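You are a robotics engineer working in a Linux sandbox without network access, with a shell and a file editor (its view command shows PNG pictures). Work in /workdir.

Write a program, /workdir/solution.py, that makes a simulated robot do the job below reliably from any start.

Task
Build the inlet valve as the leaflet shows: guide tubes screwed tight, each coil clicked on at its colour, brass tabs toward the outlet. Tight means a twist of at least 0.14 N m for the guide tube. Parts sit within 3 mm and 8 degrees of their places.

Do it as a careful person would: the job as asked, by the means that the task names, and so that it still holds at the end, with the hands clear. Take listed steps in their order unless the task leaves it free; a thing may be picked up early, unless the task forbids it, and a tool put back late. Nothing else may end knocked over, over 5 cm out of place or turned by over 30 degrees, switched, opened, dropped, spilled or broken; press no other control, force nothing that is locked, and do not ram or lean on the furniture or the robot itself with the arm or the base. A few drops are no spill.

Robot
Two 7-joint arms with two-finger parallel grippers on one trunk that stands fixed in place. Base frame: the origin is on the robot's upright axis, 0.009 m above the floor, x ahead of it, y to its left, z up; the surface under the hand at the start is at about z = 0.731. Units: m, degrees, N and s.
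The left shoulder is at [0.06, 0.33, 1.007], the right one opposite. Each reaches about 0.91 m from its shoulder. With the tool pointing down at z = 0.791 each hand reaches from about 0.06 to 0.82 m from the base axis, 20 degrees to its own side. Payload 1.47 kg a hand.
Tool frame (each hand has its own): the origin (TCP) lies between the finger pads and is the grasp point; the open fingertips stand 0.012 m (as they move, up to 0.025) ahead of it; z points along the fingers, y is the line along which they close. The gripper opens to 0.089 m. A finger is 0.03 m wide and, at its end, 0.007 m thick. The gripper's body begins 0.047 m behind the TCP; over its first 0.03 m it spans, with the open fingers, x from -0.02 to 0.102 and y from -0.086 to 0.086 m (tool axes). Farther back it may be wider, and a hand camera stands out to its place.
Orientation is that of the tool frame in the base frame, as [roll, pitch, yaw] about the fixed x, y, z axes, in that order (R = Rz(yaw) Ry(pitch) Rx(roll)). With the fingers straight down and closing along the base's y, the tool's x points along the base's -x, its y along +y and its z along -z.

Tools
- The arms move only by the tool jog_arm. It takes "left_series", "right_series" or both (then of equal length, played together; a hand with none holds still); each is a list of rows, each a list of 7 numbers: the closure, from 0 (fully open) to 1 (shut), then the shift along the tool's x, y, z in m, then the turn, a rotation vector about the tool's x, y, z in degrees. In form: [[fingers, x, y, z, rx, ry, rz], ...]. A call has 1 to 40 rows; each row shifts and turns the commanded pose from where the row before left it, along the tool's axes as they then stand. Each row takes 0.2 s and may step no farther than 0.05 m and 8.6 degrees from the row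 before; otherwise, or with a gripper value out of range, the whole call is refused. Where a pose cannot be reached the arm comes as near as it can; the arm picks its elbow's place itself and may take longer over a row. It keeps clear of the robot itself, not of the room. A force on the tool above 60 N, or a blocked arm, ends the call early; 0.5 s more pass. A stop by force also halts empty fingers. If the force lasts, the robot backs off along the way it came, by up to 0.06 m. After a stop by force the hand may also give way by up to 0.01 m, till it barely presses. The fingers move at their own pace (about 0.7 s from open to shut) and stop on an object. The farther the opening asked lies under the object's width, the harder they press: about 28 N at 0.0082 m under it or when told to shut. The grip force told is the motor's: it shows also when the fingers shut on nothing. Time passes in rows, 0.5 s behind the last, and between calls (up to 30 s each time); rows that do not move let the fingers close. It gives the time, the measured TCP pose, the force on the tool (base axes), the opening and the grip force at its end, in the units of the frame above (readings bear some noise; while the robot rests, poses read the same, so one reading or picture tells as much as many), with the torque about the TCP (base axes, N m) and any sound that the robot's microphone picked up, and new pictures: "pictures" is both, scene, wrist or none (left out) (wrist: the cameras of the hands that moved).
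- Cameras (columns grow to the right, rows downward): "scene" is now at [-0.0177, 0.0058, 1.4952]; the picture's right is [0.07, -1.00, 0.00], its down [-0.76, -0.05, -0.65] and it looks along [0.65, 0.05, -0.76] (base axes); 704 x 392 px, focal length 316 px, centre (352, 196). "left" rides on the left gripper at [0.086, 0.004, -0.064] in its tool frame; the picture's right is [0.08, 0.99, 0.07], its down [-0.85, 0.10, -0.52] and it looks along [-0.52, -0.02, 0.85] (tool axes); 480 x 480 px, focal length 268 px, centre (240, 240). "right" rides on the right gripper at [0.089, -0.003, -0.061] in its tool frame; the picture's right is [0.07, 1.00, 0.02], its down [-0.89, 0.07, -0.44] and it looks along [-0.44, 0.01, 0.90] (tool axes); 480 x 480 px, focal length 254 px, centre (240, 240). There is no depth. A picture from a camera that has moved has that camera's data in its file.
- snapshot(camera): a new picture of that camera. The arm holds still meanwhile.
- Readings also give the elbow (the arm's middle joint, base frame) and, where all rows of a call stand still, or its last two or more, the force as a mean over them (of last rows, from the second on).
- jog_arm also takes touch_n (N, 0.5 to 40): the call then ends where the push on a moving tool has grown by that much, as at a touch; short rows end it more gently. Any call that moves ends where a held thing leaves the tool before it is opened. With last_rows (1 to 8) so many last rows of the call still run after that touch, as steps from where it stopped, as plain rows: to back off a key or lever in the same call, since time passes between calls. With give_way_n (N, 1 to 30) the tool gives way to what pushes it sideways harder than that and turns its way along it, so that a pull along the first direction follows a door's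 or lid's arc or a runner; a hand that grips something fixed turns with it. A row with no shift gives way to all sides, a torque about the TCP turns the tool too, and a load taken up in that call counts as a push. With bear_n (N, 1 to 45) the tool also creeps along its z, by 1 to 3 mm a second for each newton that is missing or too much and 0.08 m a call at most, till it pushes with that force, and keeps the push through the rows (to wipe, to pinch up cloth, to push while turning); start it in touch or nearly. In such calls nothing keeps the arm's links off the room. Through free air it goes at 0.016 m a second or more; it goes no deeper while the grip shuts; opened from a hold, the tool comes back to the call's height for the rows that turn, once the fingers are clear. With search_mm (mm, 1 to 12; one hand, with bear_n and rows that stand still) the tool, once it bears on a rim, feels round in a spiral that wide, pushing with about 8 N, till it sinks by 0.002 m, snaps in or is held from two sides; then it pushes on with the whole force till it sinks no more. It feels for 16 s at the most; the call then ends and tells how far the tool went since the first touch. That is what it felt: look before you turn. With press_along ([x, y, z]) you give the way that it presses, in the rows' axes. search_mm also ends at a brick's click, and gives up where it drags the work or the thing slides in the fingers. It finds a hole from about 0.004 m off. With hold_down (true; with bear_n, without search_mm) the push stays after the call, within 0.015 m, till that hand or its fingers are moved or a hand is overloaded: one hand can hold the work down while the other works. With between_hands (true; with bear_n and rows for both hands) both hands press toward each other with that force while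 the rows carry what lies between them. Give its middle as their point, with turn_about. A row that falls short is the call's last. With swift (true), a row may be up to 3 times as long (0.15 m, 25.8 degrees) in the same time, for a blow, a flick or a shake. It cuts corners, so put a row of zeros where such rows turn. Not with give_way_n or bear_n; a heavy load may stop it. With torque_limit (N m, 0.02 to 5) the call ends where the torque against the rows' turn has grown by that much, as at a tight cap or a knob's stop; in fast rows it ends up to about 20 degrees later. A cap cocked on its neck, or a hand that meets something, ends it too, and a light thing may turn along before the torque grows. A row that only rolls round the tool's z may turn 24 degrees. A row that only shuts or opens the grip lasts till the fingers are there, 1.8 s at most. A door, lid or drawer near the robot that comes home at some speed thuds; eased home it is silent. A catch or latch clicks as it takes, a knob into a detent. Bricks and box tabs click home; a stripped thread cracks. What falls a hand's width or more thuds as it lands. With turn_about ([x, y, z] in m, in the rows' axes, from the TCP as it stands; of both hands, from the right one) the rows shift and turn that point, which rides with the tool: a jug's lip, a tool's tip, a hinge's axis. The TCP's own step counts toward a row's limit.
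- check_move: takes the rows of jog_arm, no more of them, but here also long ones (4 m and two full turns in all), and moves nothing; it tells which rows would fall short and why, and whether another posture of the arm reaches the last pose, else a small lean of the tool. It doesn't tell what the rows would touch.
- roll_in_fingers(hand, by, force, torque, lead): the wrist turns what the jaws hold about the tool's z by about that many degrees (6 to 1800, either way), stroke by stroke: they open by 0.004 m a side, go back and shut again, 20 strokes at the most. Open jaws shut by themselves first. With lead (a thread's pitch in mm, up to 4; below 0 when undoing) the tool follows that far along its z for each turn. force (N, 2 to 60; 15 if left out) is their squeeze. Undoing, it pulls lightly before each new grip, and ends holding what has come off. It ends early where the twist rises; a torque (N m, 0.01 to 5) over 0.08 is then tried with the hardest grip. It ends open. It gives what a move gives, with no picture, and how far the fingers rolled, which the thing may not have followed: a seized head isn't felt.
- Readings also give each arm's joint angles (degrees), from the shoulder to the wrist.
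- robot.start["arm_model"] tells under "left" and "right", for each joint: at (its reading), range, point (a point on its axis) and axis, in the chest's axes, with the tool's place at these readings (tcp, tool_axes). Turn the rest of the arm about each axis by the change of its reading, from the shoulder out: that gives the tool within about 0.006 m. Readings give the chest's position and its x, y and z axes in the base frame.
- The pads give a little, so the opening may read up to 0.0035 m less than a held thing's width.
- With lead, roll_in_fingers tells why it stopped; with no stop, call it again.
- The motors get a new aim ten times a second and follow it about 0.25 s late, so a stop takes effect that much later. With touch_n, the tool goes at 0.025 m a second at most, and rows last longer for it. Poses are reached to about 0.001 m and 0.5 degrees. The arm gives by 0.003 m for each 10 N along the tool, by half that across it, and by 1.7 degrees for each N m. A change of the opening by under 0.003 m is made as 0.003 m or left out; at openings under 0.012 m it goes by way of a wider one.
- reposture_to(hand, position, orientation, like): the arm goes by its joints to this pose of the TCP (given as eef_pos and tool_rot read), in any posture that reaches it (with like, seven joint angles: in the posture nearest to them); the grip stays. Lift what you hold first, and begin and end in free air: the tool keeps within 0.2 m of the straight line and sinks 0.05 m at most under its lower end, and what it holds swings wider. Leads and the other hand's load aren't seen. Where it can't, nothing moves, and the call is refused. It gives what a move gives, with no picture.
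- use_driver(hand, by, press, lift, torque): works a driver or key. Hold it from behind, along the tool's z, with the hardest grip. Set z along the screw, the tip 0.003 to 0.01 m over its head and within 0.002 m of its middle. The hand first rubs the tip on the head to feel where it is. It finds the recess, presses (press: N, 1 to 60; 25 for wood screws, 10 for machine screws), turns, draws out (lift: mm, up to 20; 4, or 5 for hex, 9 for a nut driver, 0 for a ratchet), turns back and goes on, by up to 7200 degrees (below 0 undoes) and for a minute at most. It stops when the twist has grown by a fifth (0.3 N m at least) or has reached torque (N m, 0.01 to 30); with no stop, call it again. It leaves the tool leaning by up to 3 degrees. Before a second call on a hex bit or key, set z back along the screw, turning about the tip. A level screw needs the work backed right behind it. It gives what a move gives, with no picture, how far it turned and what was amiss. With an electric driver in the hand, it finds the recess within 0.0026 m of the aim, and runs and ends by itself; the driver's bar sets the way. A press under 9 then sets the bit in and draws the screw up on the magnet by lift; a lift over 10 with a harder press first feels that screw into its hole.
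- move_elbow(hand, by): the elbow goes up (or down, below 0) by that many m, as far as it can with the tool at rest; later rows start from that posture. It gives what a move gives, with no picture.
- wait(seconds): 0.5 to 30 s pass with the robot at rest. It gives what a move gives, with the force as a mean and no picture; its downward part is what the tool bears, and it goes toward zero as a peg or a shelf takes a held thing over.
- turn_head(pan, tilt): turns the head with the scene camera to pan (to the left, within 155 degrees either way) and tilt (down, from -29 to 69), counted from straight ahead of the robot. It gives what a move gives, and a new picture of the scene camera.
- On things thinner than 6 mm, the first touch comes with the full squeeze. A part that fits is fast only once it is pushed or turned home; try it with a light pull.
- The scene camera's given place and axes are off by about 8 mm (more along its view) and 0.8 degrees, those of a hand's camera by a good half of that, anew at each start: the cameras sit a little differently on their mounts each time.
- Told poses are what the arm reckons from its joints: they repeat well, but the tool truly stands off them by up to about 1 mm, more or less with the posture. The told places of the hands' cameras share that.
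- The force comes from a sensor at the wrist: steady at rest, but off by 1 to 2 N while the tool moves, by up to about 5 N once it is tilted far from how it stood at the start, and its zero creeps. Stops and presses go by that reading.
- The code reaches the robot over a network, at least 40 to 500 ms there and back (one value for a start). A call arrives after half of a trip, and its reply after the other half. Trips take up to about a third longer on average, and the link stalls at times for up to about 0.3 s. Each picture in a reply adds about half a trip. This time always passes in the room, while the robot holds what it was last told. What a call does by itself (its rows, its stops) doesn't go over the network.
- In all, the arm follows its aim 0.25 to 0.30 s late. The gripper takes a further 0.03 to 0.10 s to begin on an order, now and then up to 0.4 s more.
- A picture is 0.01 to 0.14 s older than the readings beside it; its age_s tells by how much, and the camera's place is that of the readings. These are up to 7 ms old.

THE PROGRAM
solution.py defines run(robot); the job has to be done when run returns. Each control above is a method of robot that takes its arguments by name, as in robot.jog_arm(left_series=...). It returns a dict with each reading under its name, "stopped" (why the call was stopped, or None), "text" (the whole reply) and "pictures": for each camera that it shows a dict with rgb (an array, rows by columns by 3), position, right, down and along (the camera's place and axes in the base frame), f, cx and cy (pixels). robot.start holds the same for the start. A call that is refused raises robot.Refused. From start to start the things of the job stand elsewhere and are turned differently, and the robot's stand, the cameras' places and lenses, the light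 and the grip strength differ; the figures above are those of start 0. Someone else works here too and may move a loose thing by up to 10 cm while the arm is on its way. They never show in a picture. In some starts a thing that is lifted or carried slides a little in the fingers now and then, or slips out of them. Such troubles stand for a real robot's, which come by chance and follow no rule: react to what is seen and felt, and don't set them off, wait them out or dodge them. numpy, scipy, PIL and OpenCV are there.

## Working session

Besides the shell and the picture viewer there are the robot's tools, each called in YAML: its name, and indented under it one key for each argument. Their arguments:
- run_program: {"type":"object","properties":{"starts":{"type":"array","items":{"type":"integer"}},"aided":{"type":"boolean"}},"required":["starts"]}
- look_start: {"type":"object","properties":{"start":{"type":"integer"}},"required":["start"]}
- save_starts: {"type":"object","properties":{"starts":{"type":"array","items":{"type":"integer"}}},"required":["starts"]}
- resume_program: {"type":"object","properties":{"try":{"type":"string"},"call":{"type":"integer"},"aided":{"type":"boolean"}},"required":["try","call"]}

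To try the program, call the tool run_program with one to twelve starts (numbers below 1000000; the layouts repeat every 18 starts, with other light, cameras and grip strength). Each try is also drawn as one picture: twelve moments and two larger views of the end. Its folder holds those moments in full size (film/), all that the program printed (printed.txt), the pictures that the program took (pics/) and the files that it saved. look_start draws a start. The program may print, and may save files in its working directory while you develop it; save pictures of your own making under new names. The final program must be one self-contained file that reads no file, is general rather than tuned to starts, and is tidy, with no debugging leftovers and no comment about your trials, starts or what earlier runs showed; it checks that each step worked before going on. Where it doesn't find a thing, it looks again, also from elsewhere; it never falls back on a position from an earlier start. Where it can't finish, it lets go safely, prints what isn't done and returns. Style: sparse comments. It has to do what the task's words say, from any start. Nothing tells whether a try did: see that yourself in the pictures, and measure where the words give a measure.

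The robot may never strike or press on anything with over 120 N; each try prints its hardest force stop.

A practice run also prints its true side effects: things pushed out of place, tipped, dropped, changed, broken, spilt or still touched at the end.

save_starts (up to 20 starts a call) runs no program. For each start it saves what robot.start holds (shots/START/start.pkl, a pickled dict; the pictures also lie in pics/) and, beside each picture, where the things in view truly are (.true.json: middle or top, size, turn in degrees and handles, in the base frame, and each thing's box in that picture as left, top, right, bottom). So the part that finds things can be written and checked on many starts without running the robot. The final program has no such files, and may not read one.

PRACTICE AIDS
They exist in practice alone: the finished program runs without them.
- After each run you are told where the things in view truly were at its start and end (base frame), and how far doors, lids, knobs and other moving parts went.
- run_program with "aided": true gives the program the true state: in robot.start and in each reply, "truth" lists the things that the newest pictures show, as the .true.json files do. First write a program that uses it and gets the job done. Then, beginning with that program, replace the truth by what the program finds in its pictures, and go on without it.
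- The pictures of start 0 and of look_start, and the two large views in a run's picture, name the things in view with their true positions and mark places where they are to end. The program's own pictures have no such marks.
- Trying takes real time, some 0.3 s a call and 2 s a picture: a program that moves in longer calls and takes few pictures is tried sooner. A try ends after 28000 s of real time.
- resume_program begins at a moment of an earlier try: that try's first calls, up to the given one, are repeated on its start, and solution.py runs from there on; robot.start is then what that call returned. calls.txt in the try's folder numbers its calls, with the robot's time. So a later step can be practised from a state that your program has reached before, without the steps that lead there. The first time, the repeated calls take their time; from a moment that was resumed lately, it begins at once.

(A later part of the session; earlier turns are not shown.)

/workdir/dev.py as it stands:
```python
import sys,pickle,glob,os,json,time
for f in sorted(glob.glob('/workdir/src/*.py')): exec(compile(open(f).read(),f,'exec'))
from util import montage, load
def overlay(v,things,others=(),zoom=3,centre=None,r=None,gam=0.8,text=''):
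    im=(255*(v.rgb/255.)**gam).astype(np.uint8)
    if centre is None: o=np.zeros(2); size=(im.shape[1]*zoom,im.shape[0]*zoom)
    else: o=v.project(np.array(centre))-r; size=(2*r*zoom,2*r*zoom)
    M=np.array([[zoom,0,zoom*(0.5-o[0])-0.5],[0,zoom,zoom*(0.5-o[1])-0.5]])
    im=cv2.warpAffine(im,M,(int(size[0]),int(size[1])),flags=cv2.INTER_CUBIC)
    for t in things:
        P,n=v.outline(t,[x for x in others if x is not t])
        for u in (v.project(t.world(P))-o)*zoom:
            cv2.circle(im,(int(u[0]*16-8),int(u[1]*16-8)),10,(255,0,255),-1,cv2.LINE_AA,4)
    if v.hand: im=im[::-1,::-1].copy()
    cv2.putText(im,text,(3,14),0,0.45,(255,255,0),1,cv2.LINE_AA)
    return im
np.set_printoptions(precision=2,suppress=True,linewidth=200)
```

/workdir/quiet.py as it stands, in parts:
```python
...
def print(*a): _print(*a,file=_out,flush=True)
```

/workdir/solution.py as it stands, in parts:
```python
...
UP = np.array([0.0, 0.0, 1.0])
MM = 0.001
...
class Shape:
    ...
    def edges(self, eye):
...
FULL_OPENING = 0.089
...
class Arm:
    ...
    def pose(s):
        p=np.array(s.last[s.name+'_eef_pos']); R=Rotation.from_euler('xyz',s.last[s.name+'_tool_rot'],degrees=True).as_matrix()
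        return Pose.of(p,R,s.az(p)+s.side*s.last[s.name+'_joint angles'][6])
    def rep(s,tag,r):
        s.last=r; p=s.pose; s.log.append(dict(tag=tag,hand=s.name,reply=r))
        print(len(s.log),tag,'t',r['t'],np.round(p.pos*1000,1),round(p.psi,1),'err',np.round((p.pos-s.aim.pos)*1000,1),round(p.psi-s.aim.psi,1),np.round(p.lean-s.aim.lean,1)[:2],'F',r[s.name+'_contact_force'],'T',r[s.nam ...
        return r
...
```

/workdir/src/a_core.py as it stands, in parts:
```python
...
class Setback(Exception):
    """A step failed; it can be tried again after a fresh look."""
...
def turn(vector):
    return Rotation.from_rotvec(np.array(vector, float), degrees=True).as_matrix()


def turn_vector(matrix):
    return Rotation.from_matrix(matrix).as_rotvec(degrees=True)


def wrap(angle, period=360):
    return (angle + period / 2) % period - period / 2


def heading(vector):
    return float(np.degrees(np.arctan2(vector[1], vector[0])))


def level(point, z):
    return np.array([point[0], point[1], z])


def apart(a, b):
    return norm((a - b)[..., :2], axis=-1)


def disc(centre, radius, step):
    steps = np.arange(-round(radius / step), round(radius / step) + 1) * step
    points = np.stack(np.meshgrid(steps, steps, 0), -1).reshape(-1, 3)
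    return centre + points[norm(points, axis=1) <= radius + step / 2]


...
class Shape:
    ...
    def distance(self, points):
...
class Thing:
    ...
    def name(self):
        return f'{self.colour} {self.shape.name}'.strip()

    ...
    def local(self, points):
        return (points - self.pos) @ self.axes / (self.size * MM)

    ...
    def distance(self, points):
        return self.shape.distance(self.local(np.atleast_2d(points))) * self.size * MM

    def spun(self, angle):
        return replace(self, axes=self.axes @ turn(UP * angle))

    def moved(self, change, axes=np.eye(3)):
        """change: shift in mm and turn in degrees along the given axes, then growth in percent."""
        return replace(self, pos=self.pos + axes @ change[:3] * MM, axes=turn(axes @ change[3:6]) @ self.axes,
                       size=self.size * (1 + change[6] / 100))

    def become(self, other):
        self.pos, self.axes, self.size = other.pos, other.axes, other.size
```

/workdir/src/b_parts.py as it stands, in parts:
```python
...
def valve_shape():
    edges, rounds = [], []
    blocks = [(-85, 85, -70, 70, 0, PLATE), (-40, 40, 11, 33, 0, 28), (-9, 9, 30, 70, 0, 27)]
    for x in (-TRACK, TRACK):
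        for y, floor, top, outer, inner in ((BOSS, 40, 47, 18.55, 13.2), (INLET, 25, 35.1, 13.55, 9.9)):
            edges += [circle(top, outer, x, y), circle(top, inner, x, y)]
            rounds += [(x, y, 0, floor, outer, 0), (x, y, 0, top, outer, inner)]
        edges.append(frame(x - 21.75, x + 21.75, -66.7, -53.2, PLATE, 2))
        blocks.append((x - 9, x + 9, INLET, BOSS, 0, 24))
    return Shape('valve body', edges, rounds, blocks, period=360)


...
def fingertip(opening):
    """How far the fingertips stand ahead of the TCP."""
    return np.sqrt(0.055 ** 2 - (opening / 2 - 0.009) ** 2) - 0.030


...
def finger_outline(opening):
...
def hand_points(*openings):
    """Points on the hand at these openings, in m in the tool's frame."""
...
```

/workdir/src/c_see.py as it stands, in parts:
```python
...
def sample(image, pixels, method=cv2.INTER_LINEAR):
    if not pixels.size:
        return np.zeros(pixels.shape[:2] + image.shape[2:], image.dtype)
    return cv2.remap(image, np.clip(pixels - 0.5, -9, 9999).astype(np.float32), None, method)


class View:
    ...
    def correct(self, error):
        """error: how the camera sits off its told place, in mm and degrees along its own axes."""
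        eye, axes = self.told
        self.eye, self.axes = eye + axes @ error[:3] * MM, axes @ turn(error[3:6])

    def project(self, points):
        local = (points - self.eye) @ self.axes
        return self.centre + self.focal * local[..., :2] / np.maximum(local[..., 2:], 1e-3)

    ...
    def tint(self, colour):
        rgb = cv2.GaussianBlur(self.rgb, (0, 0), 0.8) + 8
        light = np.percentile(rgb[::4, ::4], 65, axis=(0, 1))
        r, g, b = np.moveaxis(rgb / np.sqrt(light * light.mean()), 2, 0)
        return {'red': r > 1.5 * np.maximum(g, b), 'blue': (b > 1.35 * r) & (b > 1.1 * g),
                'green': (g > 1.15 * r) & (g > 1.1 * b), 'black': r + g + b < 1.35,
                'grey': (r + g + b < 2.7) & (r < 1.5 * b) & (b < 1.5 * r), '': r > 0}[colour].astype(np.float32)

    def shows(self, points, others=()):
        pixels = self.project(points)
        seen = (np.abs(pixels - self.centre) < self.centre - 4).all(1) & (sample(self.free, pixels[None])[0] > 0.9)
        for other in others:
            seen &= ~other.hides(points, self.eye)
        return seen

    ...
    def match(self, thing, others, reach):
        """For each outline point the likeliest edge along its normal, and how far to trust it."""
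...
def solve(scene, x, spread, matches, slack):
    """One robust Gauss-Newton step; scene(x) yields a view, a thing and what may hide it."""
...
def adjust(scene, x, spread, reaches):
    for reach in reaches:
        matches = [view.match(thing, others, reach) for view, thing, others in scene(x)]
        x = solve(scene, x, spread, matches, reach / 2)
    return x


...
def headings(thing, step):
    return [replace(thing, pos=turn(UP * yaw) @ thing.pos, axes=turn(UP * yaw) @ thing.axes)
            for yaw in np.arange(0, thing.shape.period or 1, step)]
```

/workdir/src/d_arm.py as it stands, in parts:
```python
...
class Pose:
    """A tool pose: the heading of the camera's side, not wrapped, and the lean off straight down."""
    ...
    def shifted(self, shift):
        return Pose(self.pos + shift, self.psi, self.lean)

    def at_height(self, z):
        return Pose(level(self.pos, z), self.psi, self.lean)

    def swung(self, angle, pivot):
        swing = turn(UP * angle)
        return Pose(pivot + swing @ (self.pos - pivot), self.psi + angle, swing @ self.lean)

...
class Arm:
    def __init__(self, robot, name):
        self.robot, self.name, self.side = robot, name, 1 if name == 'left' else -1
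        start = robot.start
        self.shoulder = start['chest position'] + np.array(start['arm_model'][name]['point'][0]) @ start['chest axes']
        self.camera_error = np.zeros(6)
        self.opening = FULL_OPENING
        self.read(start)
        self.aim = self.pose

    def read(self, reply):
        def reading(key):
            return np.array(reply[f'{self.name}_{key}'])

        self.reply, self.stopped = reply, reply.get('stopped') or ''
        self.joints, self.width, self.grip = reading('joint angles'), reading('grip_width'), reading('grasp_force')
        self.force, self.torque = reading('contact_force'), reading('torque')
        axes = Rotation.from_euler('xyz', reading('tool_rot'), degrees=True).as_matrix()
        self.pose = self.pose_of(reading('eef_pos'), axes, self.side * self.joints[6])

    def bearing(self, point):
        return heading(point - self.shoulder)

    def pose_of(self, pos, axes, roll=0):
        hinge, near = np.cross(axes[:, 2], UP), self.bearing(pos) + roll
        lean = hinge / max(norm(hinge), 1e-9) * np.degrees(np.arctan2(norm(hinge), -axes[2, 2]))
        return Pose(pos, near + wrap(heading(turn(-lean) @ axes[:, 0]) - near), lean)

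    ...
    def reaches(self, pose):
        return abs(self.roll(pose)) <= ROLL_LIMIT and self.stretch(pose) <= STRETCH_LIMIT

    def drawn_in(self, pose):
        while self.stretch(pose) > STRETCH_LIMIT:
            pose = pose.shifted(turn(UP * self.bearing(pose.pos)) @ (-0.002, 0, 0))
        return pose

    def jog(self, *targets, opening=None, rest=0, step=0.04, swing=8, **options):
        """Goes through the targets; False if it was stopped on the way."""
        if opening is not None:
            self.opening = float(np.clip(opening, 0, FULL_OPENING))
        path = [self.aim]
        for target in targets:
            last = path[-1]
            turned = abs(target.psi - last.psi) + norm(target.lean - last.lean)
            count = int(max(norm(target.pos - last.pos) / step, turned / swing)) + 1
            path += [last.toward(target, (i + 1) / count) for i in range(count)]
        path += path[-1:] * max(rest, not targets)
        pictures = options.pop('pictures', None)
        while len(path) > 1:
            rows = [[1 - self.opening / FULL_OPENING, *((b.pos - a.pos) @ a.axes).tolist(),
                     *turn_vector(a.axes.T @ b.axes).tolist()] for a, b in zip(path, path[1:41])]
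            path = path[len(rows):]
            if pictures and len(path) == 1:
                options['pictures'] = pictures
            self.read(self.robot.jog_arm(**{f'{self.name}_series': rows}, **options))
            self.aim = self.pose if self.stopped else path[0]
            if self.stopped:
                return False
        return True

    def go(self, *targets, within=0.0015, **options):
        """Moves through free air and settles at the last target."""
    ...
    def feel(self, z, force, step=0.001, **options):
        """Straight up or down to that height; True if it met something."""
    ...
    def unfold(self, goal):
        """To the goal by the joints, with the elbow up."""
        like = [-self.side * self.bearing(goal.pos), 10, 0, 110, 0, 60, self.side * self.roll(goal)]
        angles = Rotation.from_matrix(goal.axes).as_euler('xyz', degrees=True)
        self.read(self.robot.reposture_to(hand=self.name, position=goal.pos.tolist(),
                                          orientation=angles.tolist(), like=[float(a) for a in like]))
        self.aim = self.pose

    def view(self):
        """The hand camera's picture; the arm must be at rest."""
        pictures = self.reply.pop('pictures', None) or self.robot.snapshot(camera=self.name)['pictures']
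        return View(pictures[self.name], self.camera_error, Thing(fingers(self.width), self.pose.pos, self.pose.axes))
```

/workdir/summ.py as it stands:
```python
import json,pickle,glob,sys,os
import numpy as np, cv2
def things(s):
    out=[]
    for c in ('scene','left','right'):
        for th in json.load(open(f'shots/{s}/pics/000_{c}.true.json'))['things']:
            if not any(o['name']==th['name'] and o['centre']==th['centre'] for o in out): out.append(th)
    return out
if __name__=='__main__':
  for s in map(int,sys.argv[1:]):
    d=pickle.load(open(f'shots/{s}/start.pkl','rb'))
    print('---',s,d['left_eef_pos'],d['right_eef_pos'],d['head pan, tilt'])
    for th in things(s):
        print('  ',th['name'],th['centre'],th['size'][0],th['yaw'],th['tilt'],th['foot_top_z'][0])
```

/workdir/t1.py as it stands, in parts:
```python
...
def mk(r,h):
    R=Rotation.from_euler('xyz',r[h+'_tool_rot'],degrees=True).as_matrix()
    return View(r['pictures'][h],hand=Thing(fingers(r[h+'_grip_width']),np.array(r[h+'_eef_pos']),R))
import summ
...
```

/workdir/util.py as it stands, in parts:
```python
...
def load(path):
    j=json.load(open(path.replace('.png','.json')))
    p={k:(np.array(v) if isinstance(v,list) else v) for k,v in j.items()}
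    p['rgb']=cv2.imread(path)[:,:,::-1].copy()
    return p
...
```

View /workdir/pics/a.png

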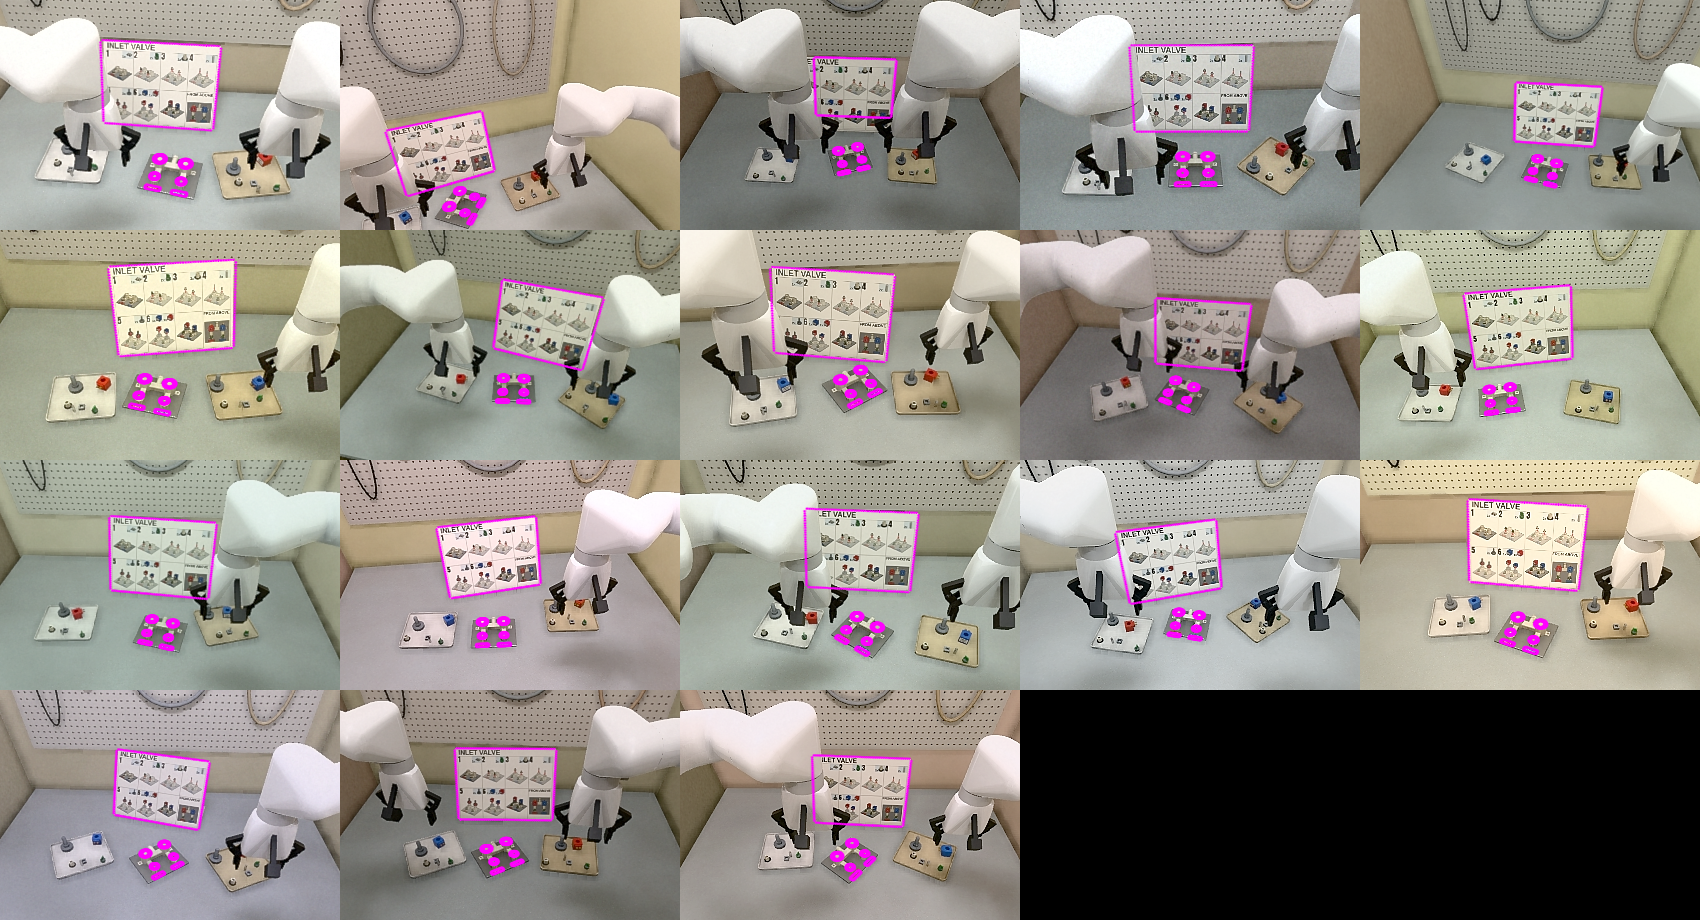

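```bash
cd /workdir && python3 - <<'E'
s=open('src/d_arm.py').read()
s=s.replace("self.camera_error = np.zeros(6)","self.camera_error, self.offset = np.zeros(6), np.zeros(3)")
s=s.replace("self.pose_of(reading('eef_pos'), axes","self.pose_of(reading('eef_pos') + self.offset, axes")
s=s.replace("""        return View(pictures[self.name], self.camera_error, Thing(""","""        picture = dict(pictures[self.name], position=pictures[self.name]['position'] + self.offset)
        return View(picture, self.camera_error, Thing(""")
open('src/d_arm.py','w').write(s)
E
cat > src/e_bench.py <<'E'


# ---- What stands where ----

SURE = 0.35


class Bench:
    def __init__(self, valve):
        self.valve, self.table = valve, valve.pos[2]
        self.hot_side = 0
        self.mounted = []  # (part, side)
        self.loose, self.fixed = [], []

    def seat(self, part, side, valve=None):
        valve = valve or self.valve
        return replace(valve, shape=part, pos=valve.world((side * TRACK, *part.seat)),
                       colour=part.colours[side != self.hot_side])

    def assembly(self, valve=None):
        return [valve or self.valve, *(self.seat(part, side, valve) for part, side in self.mounted)]

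    def things(self):
        return self.assembly() + self.loose + self.fixed

    def around(self, point, radius, but=None):
        return [thing for thing in self.things() if thing is not but
                and apart(thing.pos, point) < radius + thing.shape.radius * thing.size * MM]

    def headroom(self):
        return max(self.table + 0.06, *(thing.top for thing in self.assembly() + self.loose))

    def on_floor(self, points):
        points = np.array(points)
        points[..., 2] = self.table
        for thing in [self.valve, *self.loose]:
            if thing.shape in (VALVE, TRAY):
                inside = (np.abs(thing.local(points)) < thing.shape.corners.max(0))[..., :2].all(-1)
                floor = thing.world(UP * (PLATE if thing.shape is VALVE else TRAY_FLOOR))[2]
                points[..., 2] = np.where(inside, floor, points[..., 2])
        return points

    def clearance(self, points, things):
        gaps = [points[:, 2].min() - self.table + 0.002]
        for thing in things:
            near = points[(points[:, 2] < thing.top + 0.02)
                          & (apart(points, thing.middle) < 0.05 + thing.shape.radius * MM)]
            gaps.append(thing.distance(near).min(initial=0.02))
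        return min(gaps)

    def missing(self):
        known, missing = [thing.name for thing in self.things()], []
        for shape in (TRAY, COIL, TUBE, FILTER, DIAPHRAGM, PLUNGER):
            for colour in getattr(shape, 'colours', ('', '')):
                thing = Thing(shape, np.zeros(3), size=self.valve.size, colour=colour)
                if thing.name in known:
                    known.remove(thing.name)
                else:
                    missing.append(thing)
        return missing

    def read_labels(self, views):
        warmth = 0
        for view, side in product(views, SIDES):
            spots = self.valve.world([(side * TRACK + x, y, PLATE) for x in range(-18, 19, 3) for y in (-64, -56)])
            pixels = view.project(spots[None, view.shows(spots, [self.valve])])
            warmth += side * sample(view.tint('red') - view.tint('blue'), pixels).sum()
        if abs(warmth) < 10:
            raise Setback('the HOT and COLD labels cannot be told apart')
        self.hot_side = int(np.sign(warmth))

    def track_valve(self, views, hiding=()):
        """Refits the valve with what is on it; False if it is not where it was."""
        def scene(x):
            whole = self.assembly(self.valve.moved(x))
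            return [(view, thing, [*hiding, *(other for other in whole if other is not thing)])
                    for view in views for thing in whole if thing.shape in (VALVE, TUBE)]

        valve = self.valve.moved(adjust(scene, np.zeros(7), (5, 5, 0.3, 0, 0, 5, 0), (6, 4, 2, 1.5)))
        if support(valve, views, [*hiding, *self.assembly(valve)[1:]]) < SURE:
            return False
        self.valve.become(valve)
        return True

    def refind_valve(self, views, hiding=()):
        stances = headings(replace(self.valve, pos=np.zeros(3)), 3)
        valve, score = find(stances, views, disc(self.valve.pos, 0.13, 0.0025), hiding)
        if score >= SURE * 0.7:
            self.valve.become(valve)
        return score >= SURE * 0.7 and self.track_valve(views, hiding)

    def confirm(self, thing, views, spread=ON_FLOOR):
        """Refits a loose thing, or forgets it if it is not there."""
        others = self.around(thing.pos, 0.1, thing)
        seen = fit(thing, views, others, spread)
        if support(seen, views, others) < SURE:
            self.loose.remove(thing)
            return False
        thing.become(seen)
        return True

    def take_stock(self, views, centre, radius):
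        def in_sight(thing):
            others = self.around(thing.pos, 0.1, thing)
            return sum(view.shows(thing.world(thing.shape.edges[:, :3]), others).mean() for view in views) > 1.3

        if in_sight(self.valve) and not self.track_valve(views):
            self.refind_valve(views)
        for thing in list(filter(in_sight, self.loose)):
            self.confirm(thing, views)
        for model in self.missing():
            if model.shape is TRAY:
                stances, places = headings(model, 2), disc(level(centre, self.table), radius, 0.003)
            else:
                stances, places = headings(model, 10), self.on_floor(disc(centre, radius, 0.0013))
            thing, score = find(stances, views, places, self.around(centre, radius + 0.1), (5, 5, 0.5, 0, 0, 10, 0))
            if score >= SURE:
                self.loose.append(thing)
E
cat > src/f_plan.py <<'E'


# ---- Choosing the arm and the grip ----

JAW_ROOM = 0.011
TILTS = (0, 6, -6, 12, -12, 18, -18)


def jaw_width(thing):
    return round(thing.shape.width * thing.size * MM, 4)


@dataclass(frozen=True)
class Grip:
    spin: float  # about the part's axis
    tilt: float  # about the line along which the jaws close
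    hold: float  # the point on the part's axis that the fingers aim at, in mm
    bite: float  # how far the fingertips pass that point

    def on(self, thing):
        axes = thing.axes @ (turn(UP * self.spin) * (1, -1, -1)) @ turn((0, self.tilt, 0))
        return thing.world(UP * self.hold) + axes[:, 2] * (self.bite - fingertip(jaw_width(thing))), axes


@dataclass
class Way:
    """One way for an arm to hold a part where it stands or is to stand."""
    arm: Arm
    grip: Grip
    spin: float  # a turn that leaves the part looking the same
    cost: float = 0

    def pose(self, thing):
        return self.arm.pose_of(*self.grip.on(thing.spun(self.spin)))


def top_grips(part):
    return [Grip(spin, tilt, part.hold + higher, -0.016 * abs(np.tan(np.radians(tilt))))
            for spin, tilt, higher in product(part.spins, TILTS, (0, 3)) if abs(tilt) + 2 * higher <= 18]


class Planner:
    def __init__(self, bench, arms):
        self.bench, self.arms = bench, arms

    def room(self, pose, thing, others):
        width = jaw_width(thing)
        return self.bench.clearance(pose.pos + hand_points(width, width + JAW_ROOM) @ pose.axes.T, others)

    def ways(self, thing, grips, seated=False):
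        """The cheapest way for each arm and grip."""
        part, best = thing.shape, {}
        others = self.bench.around(thing.pos, 0.13, thing)
        lift = (part.entry + 6) * MM if seated else 0.04
        swings = (-40, 0, 40) if seated and part is TUBE else (0,)
        for arm, grip, spin in product(self.arms, grips, range(0, 360, part.period or 15)):
            way = Way(arm, grip, spin)
            pose = way.pose(thing)
            passed = [pose.shifted(UP * lift), *(pose.swung(angle, thing.pos) for angle in swings)]
            if not all(map(arm.reaches, passed)):
                continue
            way.cost = (0.4 * norm(pose.lean) + 0.5 * abs(grip.hold - part.hold) + (arm.roll(pose) / 90) ** 2
                        + 200 * max(max(map(arm.stretch, passed)) - 0.62, 0))
            if (arm, grip) in best and way.cost >= best[arm, grip].cost:
                continue
            room = self.room(pose, thing, others)
            way.cost += max(0.007 - room, 0) / MM * (1 if seated else 2)
            if room > 0.001 and way.cost <= best.get((arm, grip), way).cost:
                best[arm, grip] = way
        return best

    @staticmethod
    def link(takes, gives):
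        pairs = [(takes[key].cost + gives[key].cost, takes[key], gives[key]) for key in takes if key in gives]
        return min(pairs, key=lambda pair: pair[0], default=(np.inf, None, None))

    def free_spots(self):
        between = level(np.mean([arm.shoulder for arm in self.arms], 0) + (0.43, 0, 0), self.bench.table)
        spots = self.bench.on_floor(disc(between, 0.12, 0.02))
        room = np.min([thing.distance(spots + UP * 0.005) for thing in self.bench.things()], 0)
        order = np.argsort(apart(spots, between) - 3 * np.minimum(room, 0.07))
        return spots[order][room[order] > 0.04]

    def detour(self, thing, takes, gives):
        """The first leg of a move by way of a free spot, to change hands or grip."""
        part = thing.shape
        for spot in self.free_spots()[:12:4]:
            options = []
            for yaw in range(0, part.period or 1, 30):
                stop = replace(thing, pos=spot, axes=turn(UP * yaw))
                there = self.ways(stop, dict.fromkeys(grip for _, grip in [*takes, *gives]))
                cost, take, give = self.link(takes, there)
                options.append((cost + self.link(there, gives)[0], take, give, stop))
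            cost, *leg = min(options, key=lambda option: option[0])
            if cost < np.inf:
                return leg
        return None

    def next_move(self, things, sides):
        """The part to move, the ways to take and give it, where it goes, and the seat's side or None."""
        part = things[0].shape
        seats = {side: self.bench.seat(part, side) for side in sides}
        takes = {thing: self.ways(thing, top_grips(part)) for thing in things}
        gives = {side: self.ways(seats[side], top_grips(part), seated=True) for side in sides}
        links = {(thing, side): self.link(takes[thing], gives[side])
                 for thing, side in product(things, sides) if thing.colour == seats[side].colour}

        def total(pair):
            rest = [link[0] for other, link in links.items() if other[0] is not pair[0] and other[1] != pair[1]]
            return 1.01 * min(links[pair][0], 60) + min([60, *rest])

        for thing, side in sorted(links, key=total):
            cost, take, give = links[thing, side]
            if cost < np.inf:
                return thing, take, give, seats[side], side
            leg = self.detour(thing, takes[thing], gives[side])
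            if leg:
                return thing, *leg, None
        raise Setback(f'no way to bring a {part.name} to its seat')
E
cat > src/g_job.py <<'E'


# ---- The job ----

BENCH_MIDDLE = np.array([0.6, 0.0, 0.735])
THREAD_PITCH, THREAD_TURN = 0.0015, 1280
SNUG, TIGHT = 0.06, 0.19
PECKS = [(0, 0), *((r * np.cos(a), r * np.sin(a)) for r in (1.2, 2.4) for a in np.radians((0, 180, 60, 240, 120, 300)))]


class Job:
    def __init__(self, robot):
        self.robot = robot
        self.arms = [Arm(robot, 'left'), Arm(robot, 'right')]
        self.arm = None  # the one at work; the other is parked
        self.held = None  # the part in its fingers, in the tool's frame
        self.bench = self.planner = None

    # -- Getting about --

    def park(self, arm):
        middle = self.bench.valve.pos[1] if self.bench else 0
        goal = Pose(np.array([0.58, middle + arm.side * 0.33, 0.96]), arm.side * 30)
        if self.bench:
            arm.travel(goal, goal.pos[2], within=0.004)
        if not self.bench or abs(arm.joints[0] + arm.side * arm.bearing(goal.pos)) > 60:
            arm.unfold(replace(goal, psi=np.clip(arm.pose.psi, -90, 90)))

    def use(self, arm):
        if self.arm and self.arm is not arm:
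            self.park(self.arm)
        self.arm = arm

    def travel(self, goal, **options):
        self.arm.travel(goal, self.bench.headroom() + (0.06 if self.held else 0.05), **options)

    def in_hand(self):
        pose = self.arm.pose
        return replace(self.held, pos=pose.pos + pose.axes @ self.held.pos, axes=pose.axes @ self.held.axes)

    def carrying_to(self, target):
        axes = target.axes @ self.held.axes.T
        return self.arm.pose_of(target.pos - axes @ self.held.pos, axes)

    # -- Looking --

    def look(self, point, roll, height, opening=FULL_OPENING, tilt=0):
        arm, point = self.arm, level(point, self.bench.table)
        hinge = turn(UP * arm.bearing(point)) @ (0, -1, 0)
        for lean in range(tilt, 31, 3):
            pose = Pose(point, arm.bearing(point) + arm.side * roll, hinge * lean)
            pose = pose.shifted(-pose.axes @ (0.03, 0, height)).at_height(point[2] + height)
            if arm.reaches(pose):
                break
        pose = arm.drawn_in(pose)
        while self.bench.clearance(pose.pos + hand_points(FULL_OPENING) @ pose.axes.T, self.bench.fixed) < 0.02:
            pose = pose.shifted((-0.01, 0, 0))
        arm.travel(pose, self.bench.headroom() + 0.035, opening=opening, pictures='wrist', within=0.004)
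        return arm.view()

    def nearest_arm(self, point):
        return min(self.arms, key=lambda arm: apart(arm.shoulder, point) - 0.05 * (arm is self.arm))

    def scan(self, point, radius=0.14):
        self.use(self.nearest_arm(point))
        rolls = np.array([100, 0, -100]) * (1 if self.arm.joints[6] > 0 else -1)
        self.bench.take_stock([self.look(point, roll, 0.16) for roll in rolls], point, radius)

    def overview(self, stances, places):
        for pan, tilt in ((0, 48), (14, 40), (-14, 56)):
            self.robot.turn_head(pan=pan, tilt=tilt)
            view = View(self.robot.snapshot(camera='scene')['pictures']['scene'])
            thing, score = find(stances, [view], places, spread=(15, 15, 0, 0, 0, 10, 5))
            if score >= SURE:
                return thing
        return None

    def calibrate(self):
        """Fits the valve, its scale and how the hand cameras sit, from views all round it."""
        bench, shots, matches = self.bench, [], []
        for arm in self.arms:
            self.use(arm)
            arm.camera_error, arm.offset = np.zeros(6), np.zeros(3)
            for roll, height, opening, tilt in ((60, 0.17, 0.089, 0), (130, 0.11, 0.089, 0), (0, 0.11, 0.06, 24),
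                                                (-60, 0.1, 0.04, 0), (-130, 0.11, 0.089, 0)):
                view = self.look(bench.valve.pos, roll, height, opening, tilt)
                stances = [Thing(VALVE, np.zeros(3), turn(UP * yaw) @ bench.valve.axes, size)
                           for yaw in range(-6, 7, 2) for size in np.arange(0.84, 1.2, 0.025)]
                seen, score = find(stances, [view], disc(level(bench.valve.pos, bench.table), 0.055, 0.0015),
                                   spread=(5, 5, 5, 1, 1, 5, 3))
                if score < SURE:
                    raise Setback('the valve is not where it seemed to be')
                bench.valve.become(seen)
                shots.append((arm, view, replace(view.hand, shape=finger_outline(arm.width))))
                matches.append(view.match(seen, (), 2))
        start = Thing(VALVE, level(bench.valve.pos, bench.table), turn(UP * heading(bench.valve.axes[:, 0])))
        camera = {1: slice(10, 16), -1: slice(16, 22)}

        def valves(x):
            for arm, view, _ in shots:
                view.correct(x[camera[arm.side]])
            return [(view, start.moved(x[:7] - arm.side * np.r_[x[7:10], 0, 0, 0, 0]), ()) for arm, view, _ in shots]

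        def with_fingers(x):
            return valves(x) + [(view, outline, None) for _, view, outline in shots]

        spread = (20, 20, 20, 0, 0, 5, 5, 1, 1, 1, *(8, 8, 8, 1, 1, 1) * 2)
        x = np.zeros(len(spread))
        for slack in (100, 10, 2):
            x = solve(valves, x, spread, matches, slack)
        x = adjust(with_fingers, x, spread, (6, 4, 3, 2, 1.5))
        valves(x)
        for arm in self.arms:
            arm.camera_error, arm.offset = x[camera[arm.side]], arm.side * x[7:10] * MM
            arm.aim = arm.aim.shifted(arm.offset)
        bench.valve.become(start.moved(x[:7]))
        bench.table = bench.valve.pos[2]
        bench.read_labels([view for _, view, _ in shots])

    def prepare(self):
        for arm in self.arms:
            self.park(arm)
        valve = self.overview(headings(Thing(VALVE, np.zeros(3)), 6), disc(BENCH_MIDDLE, 0.35, 0.005))
        if not valve:
            raise Setback('the valve is not in sight')
        self.bench = Bench(valve)
        self.planner = Planner(self.bench, self.arms)
        for arm in self.arms:
            self.park(arm)
        leaflet = self.overview([Thing(LEAFLET, np.zeros(3), turn(UP * yaw) @ turn((63, 0, 0)), size)
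                                 for yaw in range(-130, -49, 4) for size in (0.94, 1, 1.06)],
                                disc(valve.pos + (0.25, 0, 0), 0.25, 0.008))
        self.bench.fixed = [leaflet] if leaflet else []
        self.calibrate()
        for arm in reversed(self.arms):
            self.use(arm)
            beside = self.bench.valve.pos + (0, arm.side * 0.27, 0)
            stances = headings(Thing(TRAY, np.zeros(3), size=self.bench.valve.size), 2)
            tray, score = find(stances, [self.look(beside, -90, 0.23)], disc(beside, 0.18, 0.003), [self.bench.valve])
            self.scan(tray.pos if score >= SURE else beside)

    # -- Handling --

    def pick(self, thing, way):
        self.use(way.arm)
        arm, bench, width = self.arm, self.bench, jaw_width(thing)
        pose = way.pose(thing)
        over = max(pose.pos[2] + 0.05, *(other.top + 0.036 for other in bench.loose))
        self.travel(arm.drawn_in(pose.at_height(over)), opening=width + JAW_ROOM, pictures='wrist')
        views = [arm.view()]
        if not bench.confirm(thing, views):
            raise Setback(f'the {thing.name} is not where it was')
        pose = way.pose(thing)
        arm.go(pose.shifted(UP * 0.04))
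        if arm.feel(pose.pos[2], 4, step=0.004, rest=3, pictures='wrist'):
            raise Setback(f'the fingers met something beside the {thing.name}')
        if not bench.confirm(thing, [arm.view()], (1, 1, 0, 0, 0, 1, 0)):
            raise Setback(f'the {thing.name} is not between the fingers')
        arm.jog(opening=width - thing.shape.squeeze * MM, rest=4, pictures='wrist')
        if arm.grip < 2 or not -0.005 < arm.width - width < 0.002 or arm.width < 0.002:
            raise Setback(f'the grip on the {thing.name} failed')
        ideal = way.pose(thing)
        self.held = replace(thing, pos=(thing.pos - arm.pose.pos) @ arm.pose.axes * (1, 0, 1),
                            axes=ideal.axes.T @ thing.spun(way.spin).axes)
        bench.loose.remove(thing)
        self.check_hand(arm.view())
        if not arm.jog(arm.aim.shifted(UP * 0.04), step=0.01):
            raise Setback(arm.stopped)

    def check_hand(self, view):
        fit(self.in_hand(), [view], (), (2, 0.3, 2, 0, 5, 0, 0), axes=self.arm.pose.axes)

    def release(self):
        arm, width = self.arm, jaw_width(self.held)
        arm.jog(opening=width + JAW_ROOM, rest=2)
        self.held, arm.aim = None, replace(arm.aim, pos=arm.pose.pos)
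        arm.go(arm.drawn_in(arm.aim.shifted(UP * 0.03)), arm.drawn_in(arm.aim.shifted(UP * 0.06)),
               step=0.015, pictures='wrist', within=0.003)

    def set_down(self, target):
        arm, pose = self.arm, self.carrying_to(target)
        self.travel(pose.shifted(UP * 0.04))
        if not (arm.feel(pose.pos[2] + 0.005, 4, step=0.004) or arm.feel(pose.pos[2] - 0.01, 3)):
            raise Setback('nothing under the part to put it on')
        self.bench.loose.append(self.in_hand())
        self.release()

    def insert(self, side, spin):
        """Brings the held part down into its seat, or to where it has to be screwed or clicked."""
        arm, bench, part = self.arm, self.bench, self.held.shape
        unit = bench.valve.size * MM
        pose = self.carrying_to(bench.seat(part, side).spun(spin))
        self.travel(arm.drawn_in(pose.shifted(UP * (part.entry * unit + 0.03))), pictures='wrist')
        view = arm.view()
        self.check_hand(view)
        if not bench.track_valve([view], [self.in_hand()]):
            raise Setback('the valve is not where it was')
        pose = self.carrying_to(bench.seat(part, side).spun(spin))
        rest = pose.pos[2] + part.rest * unit
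        for peck in PECKS:
            over = pose.shifted(turn(UP * pose.psi) @ (*peck, 0) * MM + UP * (part.entry * unit + 0.005))
            arm.travel(over, over.pos[2] + 0.003, within=0.0007, step=0.01)
            if arm.feel(rest - 0.006, 2.5, step=0.0013) and arm.pose.pos[2] < rest + 0.003:
                return
        raise Setback(f'the {self.held.name} does not go into its seat')

    def tighten(self, pivot):
        arm, at_stop = self.arm, False
        for _ in range(14):
            if arm.torque[2] >= TIGHT:
                return True
            if arm.force[2] < 4:
                arm.jog(arm.aim.shifted(-UP * 0.002), rest=2)
                if arm.torque[2] >= TIGHT:
                    return True
            if at_stop:
                arm.jog(arm.aim.swung(-0.5, pivot), rest=2)
            else:
                at_stop = not arm.jog(arm.aim.swung(-8, pivot), swing=0.7, torque_limit=0.24 - max(arm.torque[2], 0))
        return arm.torque[2] >= TIGHT

    def screw(self, side):
        arm, bench, tube = self.arm, self.bench, self.in_hand()
        base, width, others = arm.aim, jaw_width(tube), bench.around(tube.pos, 0.13)
        ends = []
        for way in (-6, 6):
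            angle = 0
            while True:
                pose = base.swung(angle + way, tube.pos)
                if not arm.reaches(pose) or self.planner.room(pose.shifted(-UP * 0.005), tube, others) < 0.002:
                    break
                angle += way
            ends.append(angle)
        angle = turned = 0
        while turned < 1.6 * THREAD_TURN:
            start = arm.aim.shifted(-UP * 0.0015 * (not turned))
            arc = [start.swung(-a, tube.pos).shifted(-UP * THREAD_PITCH * a / 360)
                   for a in range(0, angle - ends[0] + 1, 6)]
            snug = arm.torque[2] > SNUG or not arm.jog(*arc, torque_limit=SNUG) or arm.torque[2] > SNUG
            turned += start.psi - arm.pose.psi
            arm.jog(opening=width + JAW_ROOM, rest=1)
            arm.aim, now, angle = arm.pose, arm.pose.psi - base.psi, ends[1]
            sunk = base.shifted(-UP * THREAD_PITCH * min(turned, THREAD_TURN) / 360)
            arm.go(*(sunk.swung(a, tube.pos) for a in [*np.arange(now, angle, 7), angle]), within=0.001)
            arm.jog(opening=width - TUBE.squeeze * MM * (2 if snug else 1), rest=2)
            if snug and self.tighten(tube.pos):
                return
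        raise Setback('the guide tube does not get tight')

    def click(self):
        arm = self.arm
        for force, step in ((14, 0.001), (22, 0.001), (31, 0.001), (40, 0.002)):
            if 'heard' in arm.reply:
                return
            arm.feel(arm.pose.pos[2] - 0.038, force, step)
        if 'heard' not in arm.reply and not arm.feel(arm.pose.pos[2] + 0.005, 3.5, 0.0005):
            raise Setback('the coil does not click on')

    def mount(self, side, spin):
        bench, part = self.bench, self.held.shape
        self.insert(side, spin)
        if part is TUBE:
            self.screw(side)
        elif part is COIL:
            self.click()
        self.release()
        bench.mounted.append((part, side))
        views = [self.arm.view()]
        if bench.track_valve(views) or bench.refind_valve(views):
            *others, seat = bench.assembly()
            seen = fit(seat, views, others, (2, 2, 0, 0, 0, 5, 0))
            if support(seen, views, others) >= SURE and apart(seen.pos, seat.pos) < 0.0015:
                return
        raise Setback(f'the {part.name} does not sit right')

    def step(self, part):
        bench = self.bench
        for _ in range(6):
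            sides = [side for side in SIDES if (part, side) not in bench.mounted]
            if not sides:
                return
            thing, take, give, target, side = self.planner.next_move([t for t in bench.loose if t.shape is part], sides)
            self.pick(thing, take)
            if side:
                self.mount(side, give.spin)
            else:
                self.set_down(target.spun(give.spin))


def run(robot):
    job = Job(robot)
    job.prepare()
    for part in STEPS:
        job.step(part)
E
cat > wrap.py <<'E'


# ======== practice-only logging ========
import pickle as _pk, sys as _sys, time as _time, traceback as _tb
_out=None; _calls=[]; _truth=[]; _job=[None]; _events=[]
def _log(*a): print(*a,file=_out,flush=True)
def _who(d=2):
    f=_sys._getframe(d); n=[]
    while f and f.f_code.co_name not in('run',):
        c=f.f_code.co_name
        if not c.startswith(('_','<')) and c not in('jog','step','build'): n.append(c)
        f=f.f_back
    return '.'.join(n[::-1])
def _f(a,k=1,n=1): return '['+' '.join(f'{x*k:.{n}f}' for x in a)+']'
def _vs_truth(t):
    key={'valve body':'body'}.get(t.shape.name,t.name if t.shape is COIL else t.shape.name)
    c=t.world((0,7.5*(t.shape is COIL),t.shape.height/2))
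    T=[x for x in _truth if key in x['name']]
    if not T: return ''
    x=min(T,key=lambda x:norm(c-x['centre']))
    return f"dT {_f(c-x['centre'],1000)}"+(f" {wrap(heading(t.axes[:,0])-x['yaw'],t.shape.period):.1f}" if t.shape.period else '')+(f" Ttilt {x['tilt']}" if x['tilt'] else '')
def _pack(t): return t and (t.shape.name,t.pos,t.axes,t.size,t.colour)
class _Robot:
    def __init__(s,r):
        s.r=r; s.start=r.start; s.Refused=r.Refused; s._keep('start',{},r.start)
    def _keep(s,name,kw,r):
        q=dict(r)
        if r.get('pictures'):
            for p in r['pictures'].values(): p['call']=len(_calls)
            q['pictures']={c:{k:v for k,v in p.items() if k!='rgb'} for c,p in r['pictures'].items()}
        _calls.append((name,kw,q))
        if r.get('truth'): _truth[:]=r['truth']
    def __getattr__(s,name):
        def _call(**kw):
            try: r=getattr(s.r,name)(**kw)
            except s.Refused as e:
                _log('REFUSED',name,e); _calls.append((name,kw,str(e))); raise
            s._keep(name,kw,r); h=kw.get('hand') or ('left' if 'left_series' in kw else 'right' if 'right_series' in kw else None)
            if h:
                x=[l[:75] for l in r['text'].split('\n') if not l.startswith(('chest','head','left_','right_','t:','left joints','right joints'))]
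                _log(len(_calls)-1,h[0],_who(),r['t'],_f(r[h+'_eef_pos'],1000),'j',_f(r[h+'_joint angles'],1,0),'F',_f(r[h+'_contact_force']),'Tz',r[h+'_torque'][2],'w',round(r[h+'_grip_width']*1000,1),r[h+'_grasp_force'],*[l.replace('the force on the tool changed by as much','FORCE') for l in x])
            return r
        return _call
_View=View.__init__
def _view(s,picture,*a,**k): _View(s,picture,*a,**k); s.call=picture.get('call')
View.__init__=_view
def _vp(views): return [(v.call,v.eye,v.axes) for v in views]
_support,_fit,_find=support,fit,find
def support(thing,views,others=()):
    q=_support(thing,views,others); w=_who()
    if 'find' not in w.split('.'):
        _log('    SUP',w,thing.name,f'{q:.2f}',_f(thing.pos,1000),_vs_truth(thing)); _events.append(('sup',w,_pack(thing),q,_vp(views)))
    return q
def fit(thing,views,others=(),spread=ON_FLOOR,reaches=(3,2,1.5),axes=np.eye(3)):
    t=_fit(thing,views,others,spread,reaches,axes); w=_who()
    if 'find' not in w.split('.'):
        _log('    FIT',w,t.name,'d',_f((t.pos-thing.pos)@axes,1000),_f(turn_vector(t.axes@thing.axes.T)@axes),f'{_support(thing,views,others):.2f} {_support(t,views,others):.2f}',_vs_truth(t) if 'hand' in w else '')
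        if 'hand' in w: _events.append(('fit',w,_pack(t),0,_vp(views)))
    return t
def find(stances,views,*a,**k):
    t0=_time.process_time(); t,q=_find(stances,views,*a,**k)
    _log('    FIND',_who(),stances[0].name,f'{q:.2f}',*((_f(t.pos,1000),f'tilt {t.tilt:.0f} s {t.size:.3f}',_vs_truth(t)) if t else ()),f'{_time.process_time()-t0:.1f}s'); _events.append(('find',_who(),_pack(t),q,_vp(views)))
    return t,q
_next=Planner.next_move
def _next_move(s,*a):
    t0=_time.process_time(); m=_next(s,*a); thing,take,give,target,side=m
    _log('PLAN',thing.name,take.arm.name,'side',side,'tilt',take.grip.tilt,'hold',take.grip.hold,'cost %.1f %.1f'%(take.cost,give.cost),'roll %.0f %.0f'%(take.arm.roll(take.pose(thing)),take.arm.roll(give.pose(target))),f'{_time.process_time()-t0:.1f}s')
    return m
Planner.next_move=_next_move
def _sb(s,*a): Exception.__init__(s,*a); _log('SETBACK',_who(),*a)
Setback.__init__=_sb
_cal=Job.calibrate
def _calibrate(s):
    _cal(s); _log('CAL',*[_f(a.camera_error,1,2) for a in s.arms],_f(s.arms[0].offset,1000,2),'s %.4f'%s.bench.valve.size,_vs_truth(s.bench.valve),'hot',s.bench.hot_side)
Job.calibrate=_calibrate
_run=run
def run(robot):
    global _out
    _out=open('out.txt','w')
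    try: _run(_Robot(robot))
    except Exception as e:
        _log(_tb.format_exc()); print('FAILED',repr(e))
    finally: _pk.dump(dict(calls=_calls,events=_events),open('log.pkl','wb'))
E
cat > t2.py <<'E'
from dev import *
import summ
class R: pass
SH={'filter screen':FILTER,'diaphragm':DIAPHRAGM,'plunger':PLUNGER,'guide tube':TUBE,'red coil':COIL,'blue coil':COIL,'white parts tray':TRAY,'beige parts tray':TRAY}
def world(s):
    T=[]
    for k in (s,s+18,s+36,s+54,s+72,s+90):
        if os.path.exists(f'shots/{k}'):
            for t in summ.things(k):
                if not any(o['name']==t['name'] and apart(np.array(o['centre']),np.array(t['centre']))<0.02 for o in T): T.append(t)
    V=[t for t in T if 'body' in t['name']][0]; z=V['size'][0]/0.17
    b=Bench(Thing(VALVE,level(V['centre'],V['foot_top_z'][0]),turn(UP*V['yaw']),z)); b.hot_side=-1
    for t in T:
        if t['name'] in SH:
            sh=SH[t['name']]; th=Thing(sh,level(t['centre'],b.table+(0.004 if sh is not TRAY else 0)),turn(UP*t['yaw']),z,t['name'].split()[0] if sh is COIL else getattr(sh,'colours',[''])[0])
            if sh is COIL: th.pos=th.world((0,-7.5,0))
            b.loose.append(th)
    r=R(); r.start=pickle.load(open(f'shots/{s}/start.pkl','rb'))
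    return b,Planner(b,[Arm(r,'left'),Arm(r,'right')])
if __name__=='__main__':
  for s in range(18):
    b,p=world(s); out=[]; t0=time.time()
    for part in STEPS:
        for _ in range(5):
            th=[t for t in b.loose if t.shape is part]
            if not th: break
            try: t,take,give,target,side=p.next_move(th,[x for x in SIDES if (part,x) not in b.mounted])
            except Setback as e: out.append('FAIL '+part.name); break
            out.append(f"{part.name[0]}{take.arm.name[0].upper()}{'*' if not side else ''}{take.grip.tilt or ''}{'^' if take.grip.hold>part.hold else ''}({take.cost:.0f},{give.cost:.0f})")
            b.loose.remove(t)
            if side: b.mounted.append((part,side))
            else: b.loose.append(target)
    print(s,' '.join(out),round(time.time()-t0))
E
python3 t2.py
```

```text
0 fL^(2,4) fR^(5,4) dL^(2,3) dR^(2,3) pL^(2,2) pR^(2,2) gR(0,2) gL(0,2) cR6(3,5) cL*12^(6,7) cR(0,0) 10
1 fL^(2,3) fR^(2,4) dR^(2,3) dL6^(6,5) pL^(2,2) pR^(2,5) gL(0,2) gR(0,5) cR*(0,0) cL(0,1) cL*(0,0) cR(0,3) 7
2 fR(0,6) fL^(5,4) dR(0,5) dL-6^(4,6) pL^(2,3) pR^(2,3) gR(0,3) gL(0,3) cL(1,0) cR6^(7,4) 8
3 fR^(4,4) fL6^(4,6) dR^(2,3) dL12(5,11) pR^(2,3) pL12^(6,9) gR(2,3) gL18(7,11) cR(3,3) cL*(2,0) cR(0,0) 6
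4 fR^(2,4) fL^(2,4) dR^(2,3) dL6^(4,7) pR^(2,3) pL6(2,8) gL6(2,8) gR(8,3) cR12(5,8) cL*(0,0) cR(0,1) 5
5 fR^(2,4) fL^(4,4) dR^(2,3) dL^(2,3) pR^(2,2) pL^(2,2) gL(0,2) gR(5,2) cR(2,0) cL*6^(7,5) cL(1,0) 8
6 fL^(2,4) fR^(5,4) dL^(2,3) dR6^(5,7) pL^(2,3) pL^(2,3) gL(2,3) gR6(2,8) cL(1,0) cR6(10,6) 9
7 fL^(2,4) fR^(12,4) dR^(2,3) dL6^(4,5) pR^(2,3) pR^(4,3) gR(1,3) gL6(2,5) cR-6^(11,4) cR12^(16,6) 8
8 fR^(2,3) fL^(12,4) dL^(2,3) dR^(2,4) pL^(2,2) pR^(2,4) gL(0,2) gR(0,4) cL(3,0) cR(0,5) 7
9 fL(0,5) dL^(2,3) dL6(5,7) pL^(2,3) gL(0,3) gR12(5,8) cL(10,0) cR*(0,0) cL(0,0) 5
10 fL^(2,4) fR^(5,4) dR^(2,3) dL^(2,3) pR^(2,3) pL^(2,3) gL(0,3) gR(2,3) cR(0,0) cL(1,0) 6
11 fR(0,5) fL(0,6) dL(0,5) dR6^(5,6) pL(0,4) pR^(2,3) gL(0,3) gR(0,3) cL6(3,4) cR-6^(10,6) 7
12 fL^(3,4) fR^(5,4) dR(1,5) dL-6^(4,6) pR^(2,3) pL^(2,3) gR(0,3) gL(1,3) cR(0,0) cL-6^(10,5) 7
13 fR(0,6) fL^(5,5) dR(0,6) dL6^(5,6) pR(0,6) pL6(2,7) gR(0,5) gL12^(12,8) cL6(3,4) cR*-12(7,5) cR(0,3) 4
14 fR^(5,4) fL-6(15,8) dL(0,5) dR^(7,3) pL(0,4) pR^(2,3) gL(0,3) gR12^(10,8) cL(2,0) cR^(12,5) 9
15 fL^(2,3) fR*(1,0) fL^(2,3) dL^(2,3) dL^(4,3) pL18(9,8) gL(0,2) FAIL guide tube cL(0,2) cR*(1,0) cL(0,0) 6
16 fL^(5,4) fR*(0,0) fL^(2,4) dL^(2,3) dL-6^(7,5) pL^(2,3) pL6^(7,4) gL(0,3) gL18(9,9) cL(0,2) cR*12(5,5) cL(0,0) 9
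17 fL^(2,3) fR^(2,4) dR^(2,3) dL^(2,3) pL^(2,2) pR^(2,2) gR(0,2) gL(0,2) cL(1,1) cR(5,0) 11
```

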